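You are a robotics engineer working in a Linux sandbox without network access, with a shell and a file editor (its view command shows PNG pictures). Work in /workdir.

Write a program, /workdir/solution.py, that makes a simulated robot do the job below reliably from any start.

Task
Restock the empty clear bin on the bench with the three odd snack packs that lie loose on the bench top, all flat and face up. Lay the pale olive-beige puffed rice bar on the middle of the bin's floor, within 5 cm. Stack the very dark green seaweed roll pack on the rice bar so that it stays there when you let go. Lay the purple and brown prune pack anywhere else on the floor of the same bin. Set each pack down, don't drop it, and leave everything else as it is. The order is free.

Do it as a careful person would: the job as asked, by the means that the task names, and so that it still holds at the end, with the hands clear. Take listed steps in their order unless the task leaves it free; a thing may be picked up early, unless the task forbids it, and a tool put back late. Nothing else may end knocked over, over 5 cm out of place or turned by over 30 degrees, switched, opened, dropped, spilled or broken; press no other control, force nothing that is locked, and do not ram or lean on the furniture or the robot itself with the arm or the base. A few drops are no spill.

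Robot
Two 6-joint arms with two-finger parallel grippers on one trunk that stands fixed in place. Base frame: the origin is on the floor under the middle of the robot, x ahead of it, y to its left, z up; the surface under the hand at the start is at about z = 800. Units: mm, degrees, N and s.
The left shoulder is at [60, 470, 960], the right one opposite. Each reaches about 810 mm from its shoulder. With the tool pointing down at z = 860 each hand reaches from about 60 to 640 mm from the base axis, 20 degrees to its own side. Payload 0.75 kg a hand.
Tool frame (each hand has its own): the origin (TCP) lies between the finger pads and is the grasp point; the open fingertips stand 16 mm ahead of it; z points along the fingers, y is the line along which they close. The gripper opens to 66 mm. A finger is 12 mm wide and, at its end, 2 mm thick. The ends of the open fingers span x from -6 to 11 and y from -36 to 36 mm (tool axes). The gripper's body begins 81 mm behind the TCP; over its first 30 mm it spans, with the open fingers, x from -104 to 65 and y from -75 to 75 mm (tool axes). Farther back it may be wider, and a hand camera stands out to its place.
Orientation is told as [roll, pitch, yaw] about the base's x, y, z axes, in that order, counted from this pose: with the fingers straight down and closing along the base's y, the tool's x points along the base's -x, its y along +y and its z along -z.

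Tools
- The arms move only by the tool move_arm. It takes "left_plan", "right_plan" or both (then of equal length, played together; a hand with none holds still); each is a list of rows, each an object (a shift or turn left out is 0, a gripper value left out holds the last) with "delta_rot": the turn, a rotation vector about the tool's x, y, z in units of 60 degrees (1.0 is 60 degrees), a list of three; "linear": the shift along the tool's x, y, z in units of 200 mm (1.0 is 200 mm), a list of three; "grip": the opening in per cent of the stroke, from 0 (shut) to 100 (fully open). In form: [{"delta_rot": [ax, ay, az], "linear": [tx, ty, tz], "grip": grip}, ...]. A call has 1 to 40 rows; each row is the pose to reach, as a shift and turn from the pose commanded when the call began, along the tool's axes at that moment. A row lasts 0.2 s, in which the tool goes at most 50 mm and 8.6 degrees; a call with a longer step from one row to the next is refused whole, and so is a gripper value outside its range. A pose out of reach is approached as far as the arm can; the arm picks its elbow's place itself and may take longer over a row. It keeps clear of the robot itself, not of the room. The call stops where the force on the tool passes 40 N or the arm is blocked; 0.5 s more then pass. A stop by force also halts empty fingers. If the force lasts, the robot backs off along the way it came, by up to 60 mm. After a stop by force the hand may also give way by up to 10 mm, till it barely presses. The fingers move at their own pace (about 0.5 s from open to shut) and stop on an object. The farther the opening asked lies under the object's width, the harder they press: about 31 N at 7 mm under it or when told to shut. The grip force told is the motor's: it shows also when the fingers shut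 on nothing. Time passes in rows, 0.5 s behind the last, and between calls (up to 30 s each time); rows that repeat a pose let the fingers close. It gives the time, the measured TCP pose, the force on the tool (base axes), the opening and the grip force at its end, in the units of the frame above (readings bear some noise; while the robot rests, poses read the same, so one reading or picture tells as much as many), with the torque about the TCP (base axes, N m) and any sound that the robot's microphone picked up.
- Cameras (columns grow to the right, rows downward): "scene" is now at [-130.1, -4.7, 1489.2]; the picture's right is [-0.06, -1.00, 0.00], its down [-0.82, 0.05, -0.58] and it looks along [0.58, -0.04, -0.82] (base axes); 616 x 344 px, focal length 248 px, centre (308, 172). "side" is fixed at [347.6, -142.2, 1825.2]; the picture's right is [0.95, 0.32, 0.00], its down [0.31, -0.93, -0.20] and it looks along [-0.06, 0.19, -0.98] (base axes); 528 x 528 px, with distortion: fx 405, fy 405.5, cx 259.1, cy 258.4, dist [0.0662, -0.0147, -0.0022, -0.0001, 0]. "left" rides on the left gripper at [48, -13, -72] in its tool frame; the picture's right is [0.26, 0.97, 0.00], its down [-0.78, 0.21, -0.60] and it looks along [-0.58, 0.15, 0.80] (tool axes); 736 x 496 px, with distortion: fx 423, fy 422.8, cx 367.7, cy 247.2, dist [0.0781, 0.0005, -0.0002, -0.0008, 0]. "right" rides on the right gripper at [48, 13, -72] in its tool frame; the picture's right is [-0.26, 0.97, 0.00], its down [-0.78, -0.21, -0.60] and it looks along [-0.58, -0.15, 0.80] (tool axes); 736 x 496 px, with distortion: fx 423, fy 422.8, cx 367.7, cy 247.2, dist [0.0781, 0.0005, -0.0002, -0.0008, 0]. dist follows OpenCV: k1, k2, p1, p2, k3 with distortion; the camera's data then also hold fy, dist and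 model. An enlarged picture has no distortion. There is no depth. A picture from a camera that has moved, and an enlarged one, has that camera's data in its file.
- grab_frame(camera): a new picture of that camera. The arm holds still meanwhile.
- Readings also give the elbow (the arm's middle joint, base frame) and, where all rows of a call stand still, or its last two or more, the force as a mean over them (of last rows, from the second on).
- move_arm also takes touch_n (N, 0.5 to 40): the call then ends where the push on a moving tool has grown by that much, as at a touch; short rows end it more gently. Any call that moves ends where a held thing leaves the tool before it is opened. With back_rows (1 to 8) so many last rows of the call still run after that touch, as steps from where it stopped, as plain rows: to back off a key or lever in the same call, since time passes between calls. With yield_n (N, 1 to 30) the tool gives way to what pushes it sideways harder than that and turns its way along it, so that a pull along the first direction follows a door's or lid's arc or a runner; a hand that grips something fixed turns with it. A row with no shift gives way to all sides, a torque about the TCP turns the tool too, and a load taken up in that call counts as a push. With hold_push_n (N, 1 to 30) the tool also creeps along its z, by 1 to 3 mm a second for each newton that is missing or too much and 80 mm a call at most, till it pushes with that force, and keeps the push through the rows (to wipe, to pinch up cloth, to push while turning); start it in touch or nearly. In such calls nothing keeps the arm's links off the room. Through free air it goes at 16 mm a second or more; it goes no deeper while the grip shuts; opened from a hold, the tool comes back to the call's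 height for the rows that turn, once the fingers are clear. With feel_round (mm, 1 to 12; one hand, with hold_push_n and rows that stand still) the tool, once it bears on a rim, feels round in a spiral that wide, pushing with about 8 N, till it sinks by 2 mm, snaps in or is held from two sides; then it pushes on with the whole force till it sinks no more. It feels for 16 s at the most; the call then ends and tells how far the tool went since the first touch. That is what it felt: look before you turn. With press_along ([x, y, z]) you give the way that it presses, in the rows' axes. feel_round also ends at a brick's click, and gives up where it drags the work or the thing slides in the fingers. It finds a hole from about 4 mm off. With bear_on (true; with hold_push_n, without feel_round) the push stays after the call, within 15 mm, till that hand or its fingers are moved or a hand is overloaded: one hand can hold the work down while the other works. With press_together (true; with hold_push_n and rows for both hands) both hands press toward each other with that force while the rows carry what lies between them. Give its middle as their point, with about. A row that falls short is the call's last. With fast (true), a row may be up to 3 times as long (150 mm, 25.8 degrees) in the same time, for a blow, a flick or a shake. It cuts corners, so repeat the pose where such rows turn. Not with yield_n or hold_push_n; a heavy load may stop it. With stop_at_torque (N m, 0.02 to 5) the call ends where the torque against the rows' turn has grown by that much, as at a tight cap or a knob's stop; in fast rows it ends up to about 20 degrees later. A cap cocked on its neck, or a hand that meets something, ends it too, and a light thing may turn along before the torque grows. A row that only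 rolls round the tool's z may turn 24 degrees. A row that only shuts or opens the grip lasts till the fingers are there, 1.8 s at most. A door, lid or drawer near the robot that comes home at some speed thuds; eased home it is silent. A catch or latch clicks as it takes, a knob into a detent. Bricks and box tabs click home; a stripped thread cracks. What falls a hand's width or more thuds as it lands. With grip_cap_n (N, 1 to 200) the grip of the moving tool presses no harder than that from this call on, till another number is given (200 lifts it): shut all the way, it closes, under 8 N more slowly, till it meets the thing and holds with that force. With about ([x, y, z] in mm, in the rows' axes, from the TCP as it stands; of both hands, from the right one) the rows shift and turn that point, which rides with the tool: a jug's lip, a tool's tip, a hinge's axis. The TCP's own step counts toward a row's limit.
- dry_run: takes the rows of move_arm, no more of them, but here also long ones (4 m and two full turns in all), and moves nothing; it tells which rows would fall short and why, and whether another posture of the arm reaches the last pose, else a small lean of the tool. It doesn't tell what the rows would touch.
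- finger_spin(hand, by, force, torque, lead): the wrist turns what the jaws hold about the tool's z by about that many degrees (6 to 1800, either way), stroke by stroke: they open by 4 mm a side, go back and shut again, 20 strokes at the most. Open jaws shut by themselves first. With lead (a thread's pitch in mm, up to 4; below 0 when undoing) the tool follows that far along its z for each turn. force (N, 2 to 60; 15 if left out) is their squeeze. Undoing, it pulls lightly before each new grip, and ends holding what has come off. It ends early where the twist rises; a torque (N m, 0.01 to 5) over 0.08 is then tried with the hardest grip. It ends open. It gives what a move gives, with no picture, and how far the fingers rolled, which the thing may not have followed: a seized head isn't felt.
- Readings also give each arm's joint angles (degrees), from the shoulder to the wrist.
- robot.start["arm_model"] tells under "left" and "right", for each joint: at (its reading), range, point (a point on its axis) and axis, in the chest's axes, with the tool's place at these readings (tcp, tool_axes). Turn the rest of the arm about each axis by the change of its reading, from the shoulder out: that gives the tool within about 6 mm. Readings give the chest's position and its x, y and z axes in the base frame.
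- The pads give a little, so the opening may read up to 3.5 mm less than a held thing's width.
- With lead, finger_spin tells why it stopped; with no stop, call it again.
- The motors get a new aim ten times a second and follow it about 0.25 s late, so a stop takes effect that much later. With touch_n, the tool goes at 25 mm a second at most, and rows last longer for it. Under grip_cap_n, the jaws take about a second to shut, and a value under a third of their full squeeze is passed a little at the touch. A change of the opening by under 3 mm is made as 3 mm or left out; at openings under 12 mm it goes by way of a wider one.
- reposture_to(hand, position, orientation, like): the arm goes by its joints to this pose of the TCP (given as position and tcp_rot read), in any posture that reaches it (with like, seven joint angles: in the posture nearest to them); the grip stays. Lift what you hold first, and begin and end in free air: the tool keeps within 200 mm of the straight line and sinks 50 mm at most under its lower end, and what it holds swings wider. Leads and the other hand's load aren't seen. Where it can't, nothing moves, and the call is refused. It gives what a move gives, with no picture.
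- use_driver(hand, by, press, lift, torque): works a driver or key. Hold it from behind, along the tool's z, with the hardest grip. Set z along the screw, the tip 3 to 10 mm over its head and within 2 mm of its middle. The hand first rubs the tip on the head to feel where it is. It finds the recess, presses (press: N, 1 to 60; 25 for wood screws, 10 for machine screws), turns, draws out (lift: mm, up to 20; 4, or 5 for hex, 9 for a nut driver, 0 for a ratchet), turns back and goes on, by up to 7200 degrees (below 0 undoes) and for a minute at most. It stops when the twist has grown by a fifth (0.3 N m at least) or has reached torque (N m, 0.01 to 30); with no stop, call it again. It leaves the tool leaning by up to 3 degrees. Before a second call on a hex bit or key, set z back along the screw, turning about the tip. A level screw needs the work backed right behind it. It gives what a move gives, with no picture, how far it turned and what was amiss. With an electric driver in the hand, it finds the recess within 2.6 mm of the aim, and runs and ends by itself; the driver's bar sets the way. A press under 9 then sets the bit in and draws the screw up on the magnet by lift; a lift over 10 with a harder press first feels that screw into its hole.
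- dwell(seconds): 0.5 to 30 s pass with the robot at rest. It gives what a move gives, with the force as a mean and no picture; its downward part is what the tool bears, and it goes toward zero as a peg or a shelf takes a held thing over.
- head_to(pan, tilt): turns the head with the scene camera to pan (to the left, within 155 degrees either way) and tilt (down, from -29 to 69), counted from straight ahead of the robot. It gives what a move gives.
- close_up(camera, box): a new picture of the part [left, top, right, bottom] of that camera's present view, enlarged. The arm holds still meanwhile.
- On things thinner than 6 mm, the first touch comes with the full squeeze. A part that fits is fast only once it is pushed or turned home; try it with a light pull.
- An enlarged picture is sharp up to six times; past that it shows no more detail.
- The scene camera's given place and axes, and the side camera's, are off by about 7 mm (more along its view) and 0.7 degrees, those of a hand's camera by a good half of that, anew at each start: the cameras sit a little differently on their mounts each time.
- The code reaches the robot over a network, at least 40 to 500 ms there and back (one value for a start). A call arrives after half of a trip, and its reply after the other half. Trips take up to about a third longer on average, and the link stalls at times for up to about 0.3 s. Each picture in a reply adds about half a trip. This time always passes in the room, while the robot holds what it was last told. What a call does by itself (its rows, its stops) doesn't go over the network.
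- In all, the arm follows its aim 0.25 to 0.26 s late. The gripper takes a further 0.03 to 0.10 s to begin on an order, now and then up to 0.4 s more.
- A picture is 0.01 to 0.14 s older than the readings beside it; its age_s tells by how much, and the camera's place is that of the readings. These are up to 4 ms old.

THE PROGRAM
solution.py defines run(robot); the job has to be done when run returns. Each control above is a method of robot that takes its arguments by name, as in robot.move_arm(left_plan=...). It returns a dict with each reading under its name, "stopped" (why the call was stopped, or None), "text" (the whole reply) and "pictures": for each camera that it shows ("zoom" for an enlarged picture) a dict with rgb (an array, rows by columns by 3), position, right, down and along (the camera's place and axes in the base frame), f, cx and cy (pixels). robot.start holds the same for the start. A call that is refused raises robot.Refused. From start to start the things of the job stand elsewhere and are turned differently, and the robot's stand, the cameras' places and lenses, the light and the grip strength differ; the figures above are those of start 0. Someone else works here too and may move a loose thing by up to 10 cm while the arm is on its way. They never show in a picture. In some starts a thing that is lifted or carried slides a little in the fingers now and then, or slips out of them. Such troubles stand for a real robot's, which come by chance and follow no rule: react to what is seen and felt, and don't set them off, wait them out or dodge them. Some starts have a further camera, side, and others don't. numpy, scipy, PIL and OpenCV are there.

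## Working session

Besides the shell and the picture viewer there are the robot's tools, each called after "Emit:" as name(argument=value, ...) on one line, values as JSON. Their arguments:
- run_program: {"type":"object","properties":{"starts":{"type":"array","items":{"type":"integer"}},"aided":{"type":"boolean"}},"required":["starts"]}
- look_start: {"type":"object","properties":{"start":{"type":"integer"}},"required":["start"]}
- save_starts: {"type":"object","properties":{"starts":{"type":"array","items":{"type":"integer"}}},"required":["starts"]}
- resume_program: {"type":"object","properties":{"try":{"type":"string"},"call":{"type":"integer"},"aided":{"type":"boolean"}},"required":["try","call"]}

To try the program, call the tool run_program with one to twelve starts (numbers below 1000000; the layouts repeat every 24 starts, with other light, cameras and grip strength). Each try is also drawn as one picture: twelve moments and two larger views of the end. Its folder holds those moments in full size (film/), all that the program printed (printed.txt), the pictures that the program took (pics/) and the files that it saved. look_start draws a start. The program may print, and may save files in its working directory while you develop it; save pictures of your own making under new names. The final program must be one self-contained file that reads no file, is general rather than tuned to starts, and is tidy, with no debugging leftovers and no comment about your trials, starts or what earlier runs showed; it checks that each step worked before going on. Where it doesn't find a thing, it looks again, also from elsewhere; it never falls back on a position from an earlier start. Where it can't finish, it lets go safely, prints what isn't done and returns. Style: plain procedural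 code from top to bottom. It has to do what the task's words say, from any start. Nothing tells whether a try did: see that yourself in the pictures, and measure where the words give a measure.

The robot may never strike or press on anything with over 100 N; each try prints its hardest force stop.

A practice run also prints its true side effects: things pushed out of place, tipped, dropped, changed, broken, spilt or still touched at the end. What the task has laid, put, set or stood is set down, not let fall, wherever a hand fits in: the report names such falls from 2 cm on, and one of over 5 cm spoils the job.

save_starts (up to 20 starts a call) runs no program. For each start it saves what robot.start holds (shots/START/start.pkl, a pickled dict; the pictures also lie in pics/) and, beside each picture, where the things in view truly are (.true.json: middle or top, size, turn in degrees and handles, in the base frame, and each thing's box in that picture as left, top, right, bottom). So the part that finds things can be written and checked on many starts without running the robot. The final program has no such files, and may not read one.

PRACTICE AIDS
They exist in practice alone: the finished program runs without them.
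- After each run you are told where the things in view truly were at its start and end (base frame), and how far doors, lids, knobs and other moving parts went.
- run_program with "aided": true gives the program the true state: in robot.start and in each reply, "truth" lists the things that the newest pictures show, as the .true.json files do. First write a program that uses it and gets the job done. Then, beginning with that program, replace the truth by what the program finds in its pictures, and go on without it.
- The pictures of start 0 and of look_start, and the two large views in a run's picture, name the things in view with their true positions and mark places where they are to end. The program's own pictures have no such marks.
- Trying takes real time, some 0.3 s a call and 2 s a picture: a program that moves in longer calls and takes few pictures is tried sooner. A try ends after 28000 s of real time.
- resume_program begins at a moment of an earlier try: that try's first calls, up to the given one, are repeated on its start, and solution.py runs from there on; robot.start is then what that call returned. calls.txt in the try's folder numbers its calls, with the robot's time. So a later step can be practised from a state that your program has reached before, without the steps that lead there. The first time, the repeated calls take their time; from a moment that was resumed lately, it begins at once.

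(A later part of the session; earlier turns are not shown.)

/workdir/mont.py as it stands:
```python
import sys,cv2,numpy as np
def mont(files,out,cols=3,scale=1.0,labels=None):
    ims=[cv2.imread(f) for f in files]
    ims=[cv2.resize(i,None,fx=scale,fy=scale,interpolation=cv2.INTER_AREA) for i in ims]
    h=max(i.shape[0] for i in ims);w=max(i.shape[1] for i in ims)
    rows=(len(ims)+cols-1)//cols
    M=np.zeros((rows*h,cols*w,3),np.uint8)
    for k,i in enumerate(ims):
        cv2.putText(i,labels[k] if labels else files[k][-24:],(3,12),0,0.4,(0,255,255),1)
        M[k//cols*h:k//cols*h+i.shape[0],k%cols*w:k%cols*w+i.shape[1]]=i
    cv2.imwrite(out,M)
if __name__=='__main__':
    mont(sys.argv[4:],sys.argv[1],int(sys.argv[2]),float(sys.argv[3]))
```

View /workdir/my/a.png

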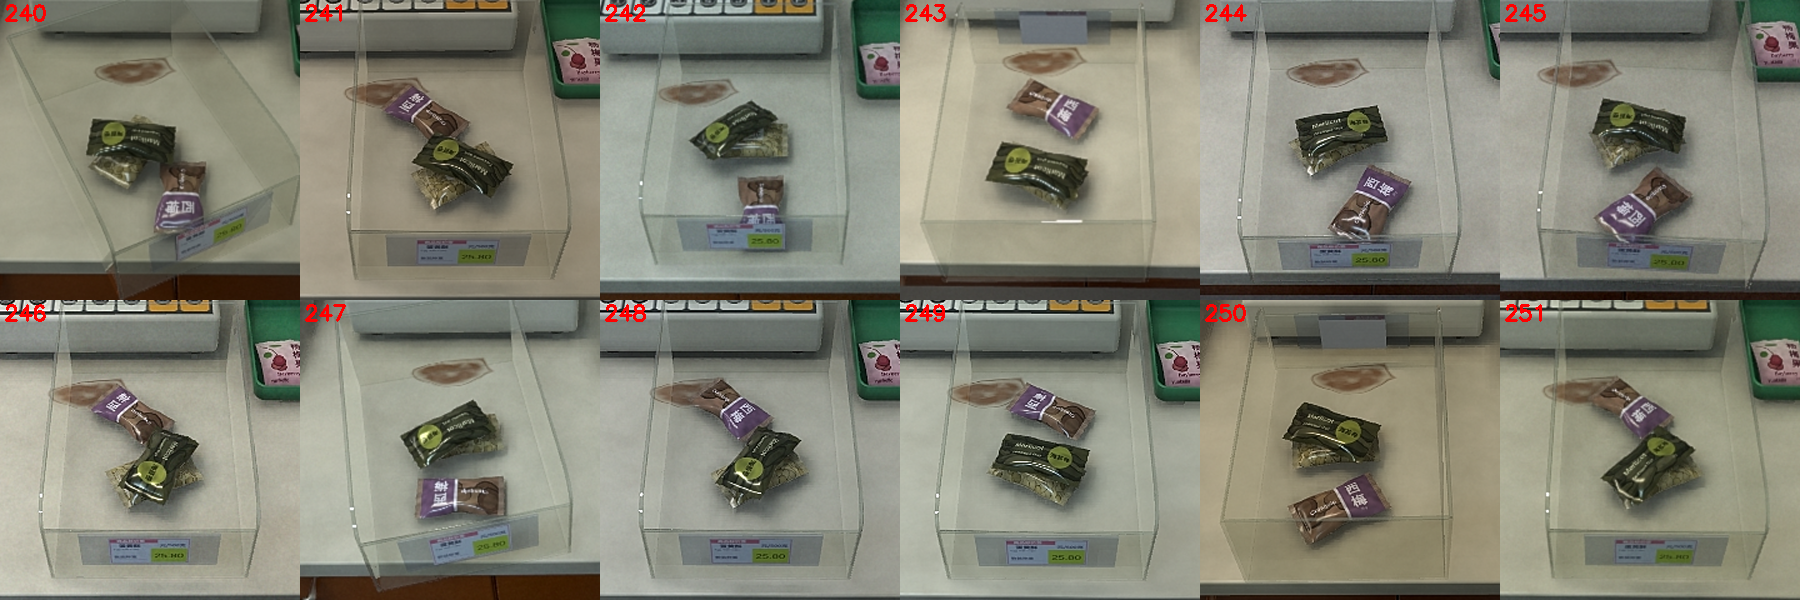

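View /workdir/runs/030_start242/film.png

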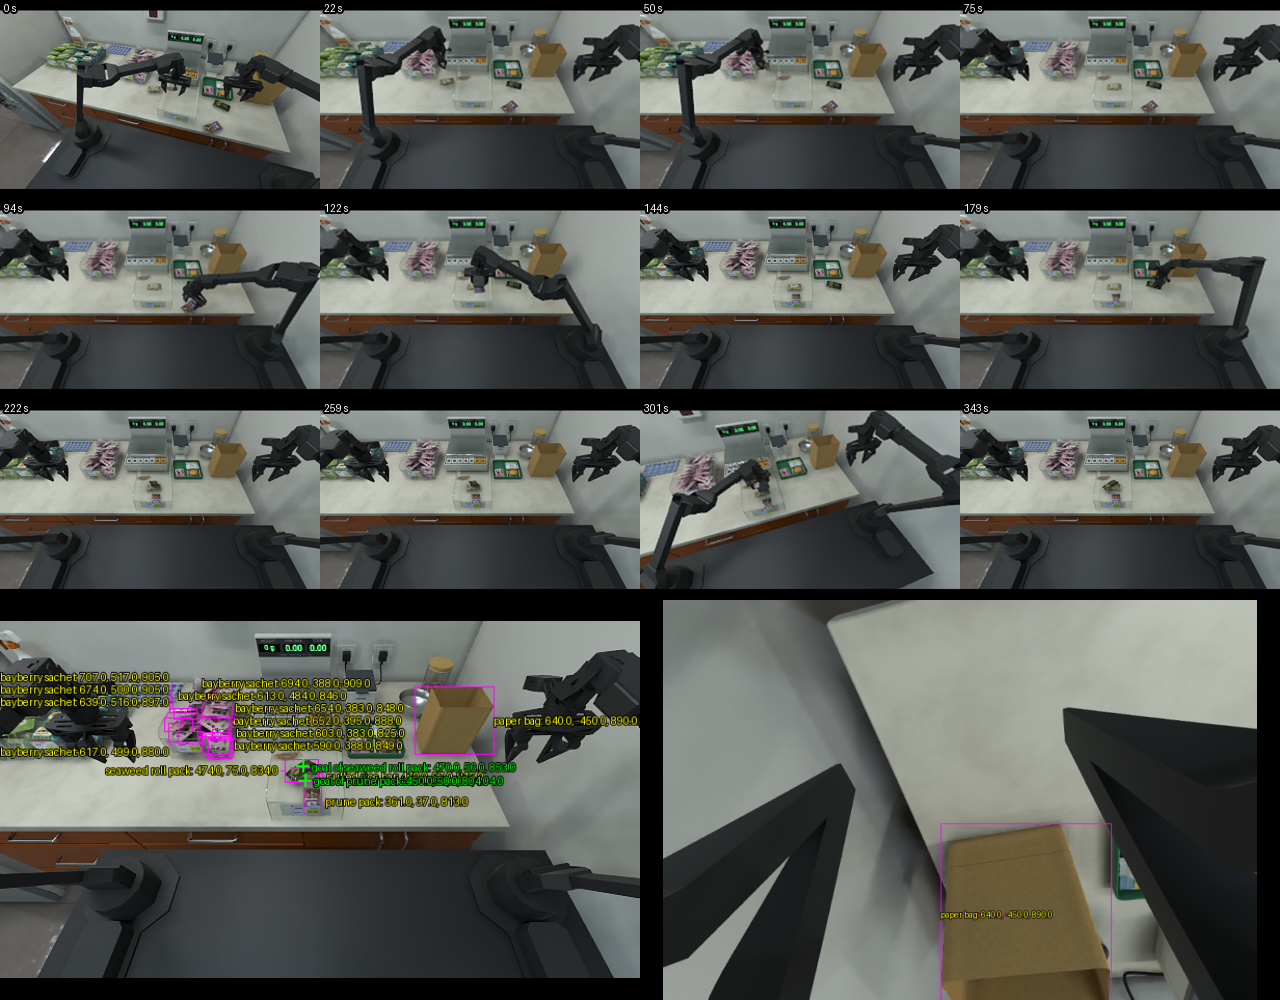

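```bash
cd /workdir && sed -n 1,14p runs/030_start242/calls.txt | cut -c1-260; grep -ihE 'stop|thud|sound|left the' runs/030_start*/calls.txt | cut -c1-200 | head -20; ls runs/030_start242/pics | grep png | tr '\n' ' ' | cut -c1-2500
```

```text
1 2.8 s move_arm
2 4.9 s move_arm
3 6.2 s head_to
4 6.5 s grab_frame
5 6.5 s close_up
6 11.6 s close_up
7 12.0 s close_up
8 12.6 s close_up
9 13.2 s close_up
10 21.8 s move_arm
11 22.9 s move_arm
12 24.0 s dwell
13 24.0 s grab_frame
14 25.8 s move_arm
000_left.png 000_right.png 000_scene.png 000_side.png 005_scene.png 006_zoom.png 007_zoom.png 009_zoom.png 010_zoom.png 011_zoom.png 016_left.png 021_left.png 025_left.png 038_left.png 043_left.png 047_left.png 048_zoom.png 053_left.png 066_scene.png 067_zoom.png 068_zoom.png 069_zoom.png 070_zoom.png 071_zoom.png 076_right.png 081_right.png 086_right.png 102_right.png 107_right.png 111_right.png 112_zoom.png 116_right.png 129_scene.png 130_zoom.png 131_zoom.png 132_zoom.png 133_zoom.png 134_zoom.png 139_right.png 151_right.png 158_right.png 162_right.png 166_right.png 178_right.png 182_right.png 185_right.png 186_zoom.png 188_zoom.png 192_right.png 203_scene.png 204_zoom.png 205_zoom.png 206_zoom.png 207_zoom.png 208_zoom.png 210_scene.png 211_zoom.png 212_zoom.png 213_zoom.png 214_zoom.png 215_zoom.png 217_scene.png 218_zoom.png 219_zoom.png 220_zoom.png 221_zoom.png 222_zoom.png 225_left.png 228_left.png 234_left.png 238_left.png 243_scene.png 244_zoom.png 245_zoom.png 246_zoom.png 247_zoom.png 248_zoom.png 250_scene.png 251_zoom.png 252_zoom.png 253_zoom.png 254_zoom.png 255_zoom.png 257_scene.png 258_zoom.png 259_zoom.png 260_zoom.png 261_zoom.png 262_zoom.png 265_left.png 268_left.png 274_left.png 281_left.png 288_left.png 301_left.png 305_left.png 309_left.png 310_zoom.png 311_zoom.png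 315_left.png 327_scene.png 328_zoom.png 329_zoom.png 330_zoom.png 331_zoom.png 332_zoom.png 
```

```bash
cd /workdir && P=runs/030_start242/pics; python mont.py my/a.png 5 0.5 $P/158_right.png $P/166_right.png $P/178_right.png $P/185_right.png $P/188_zoom.png $P/192_right.png $P/206_zoom.png $P/220_zoom.png $P/225_left.png $P/238_left.png $P/246_zoom.png $P/265_left.png $P/281_left.png $P/288_left.png $P/301_left.png $P/309_left.png $P/311_zoom.png $P/315_left.png $P/330_zoom.png $P/332_zoom.png
```

```text
(no output)
```

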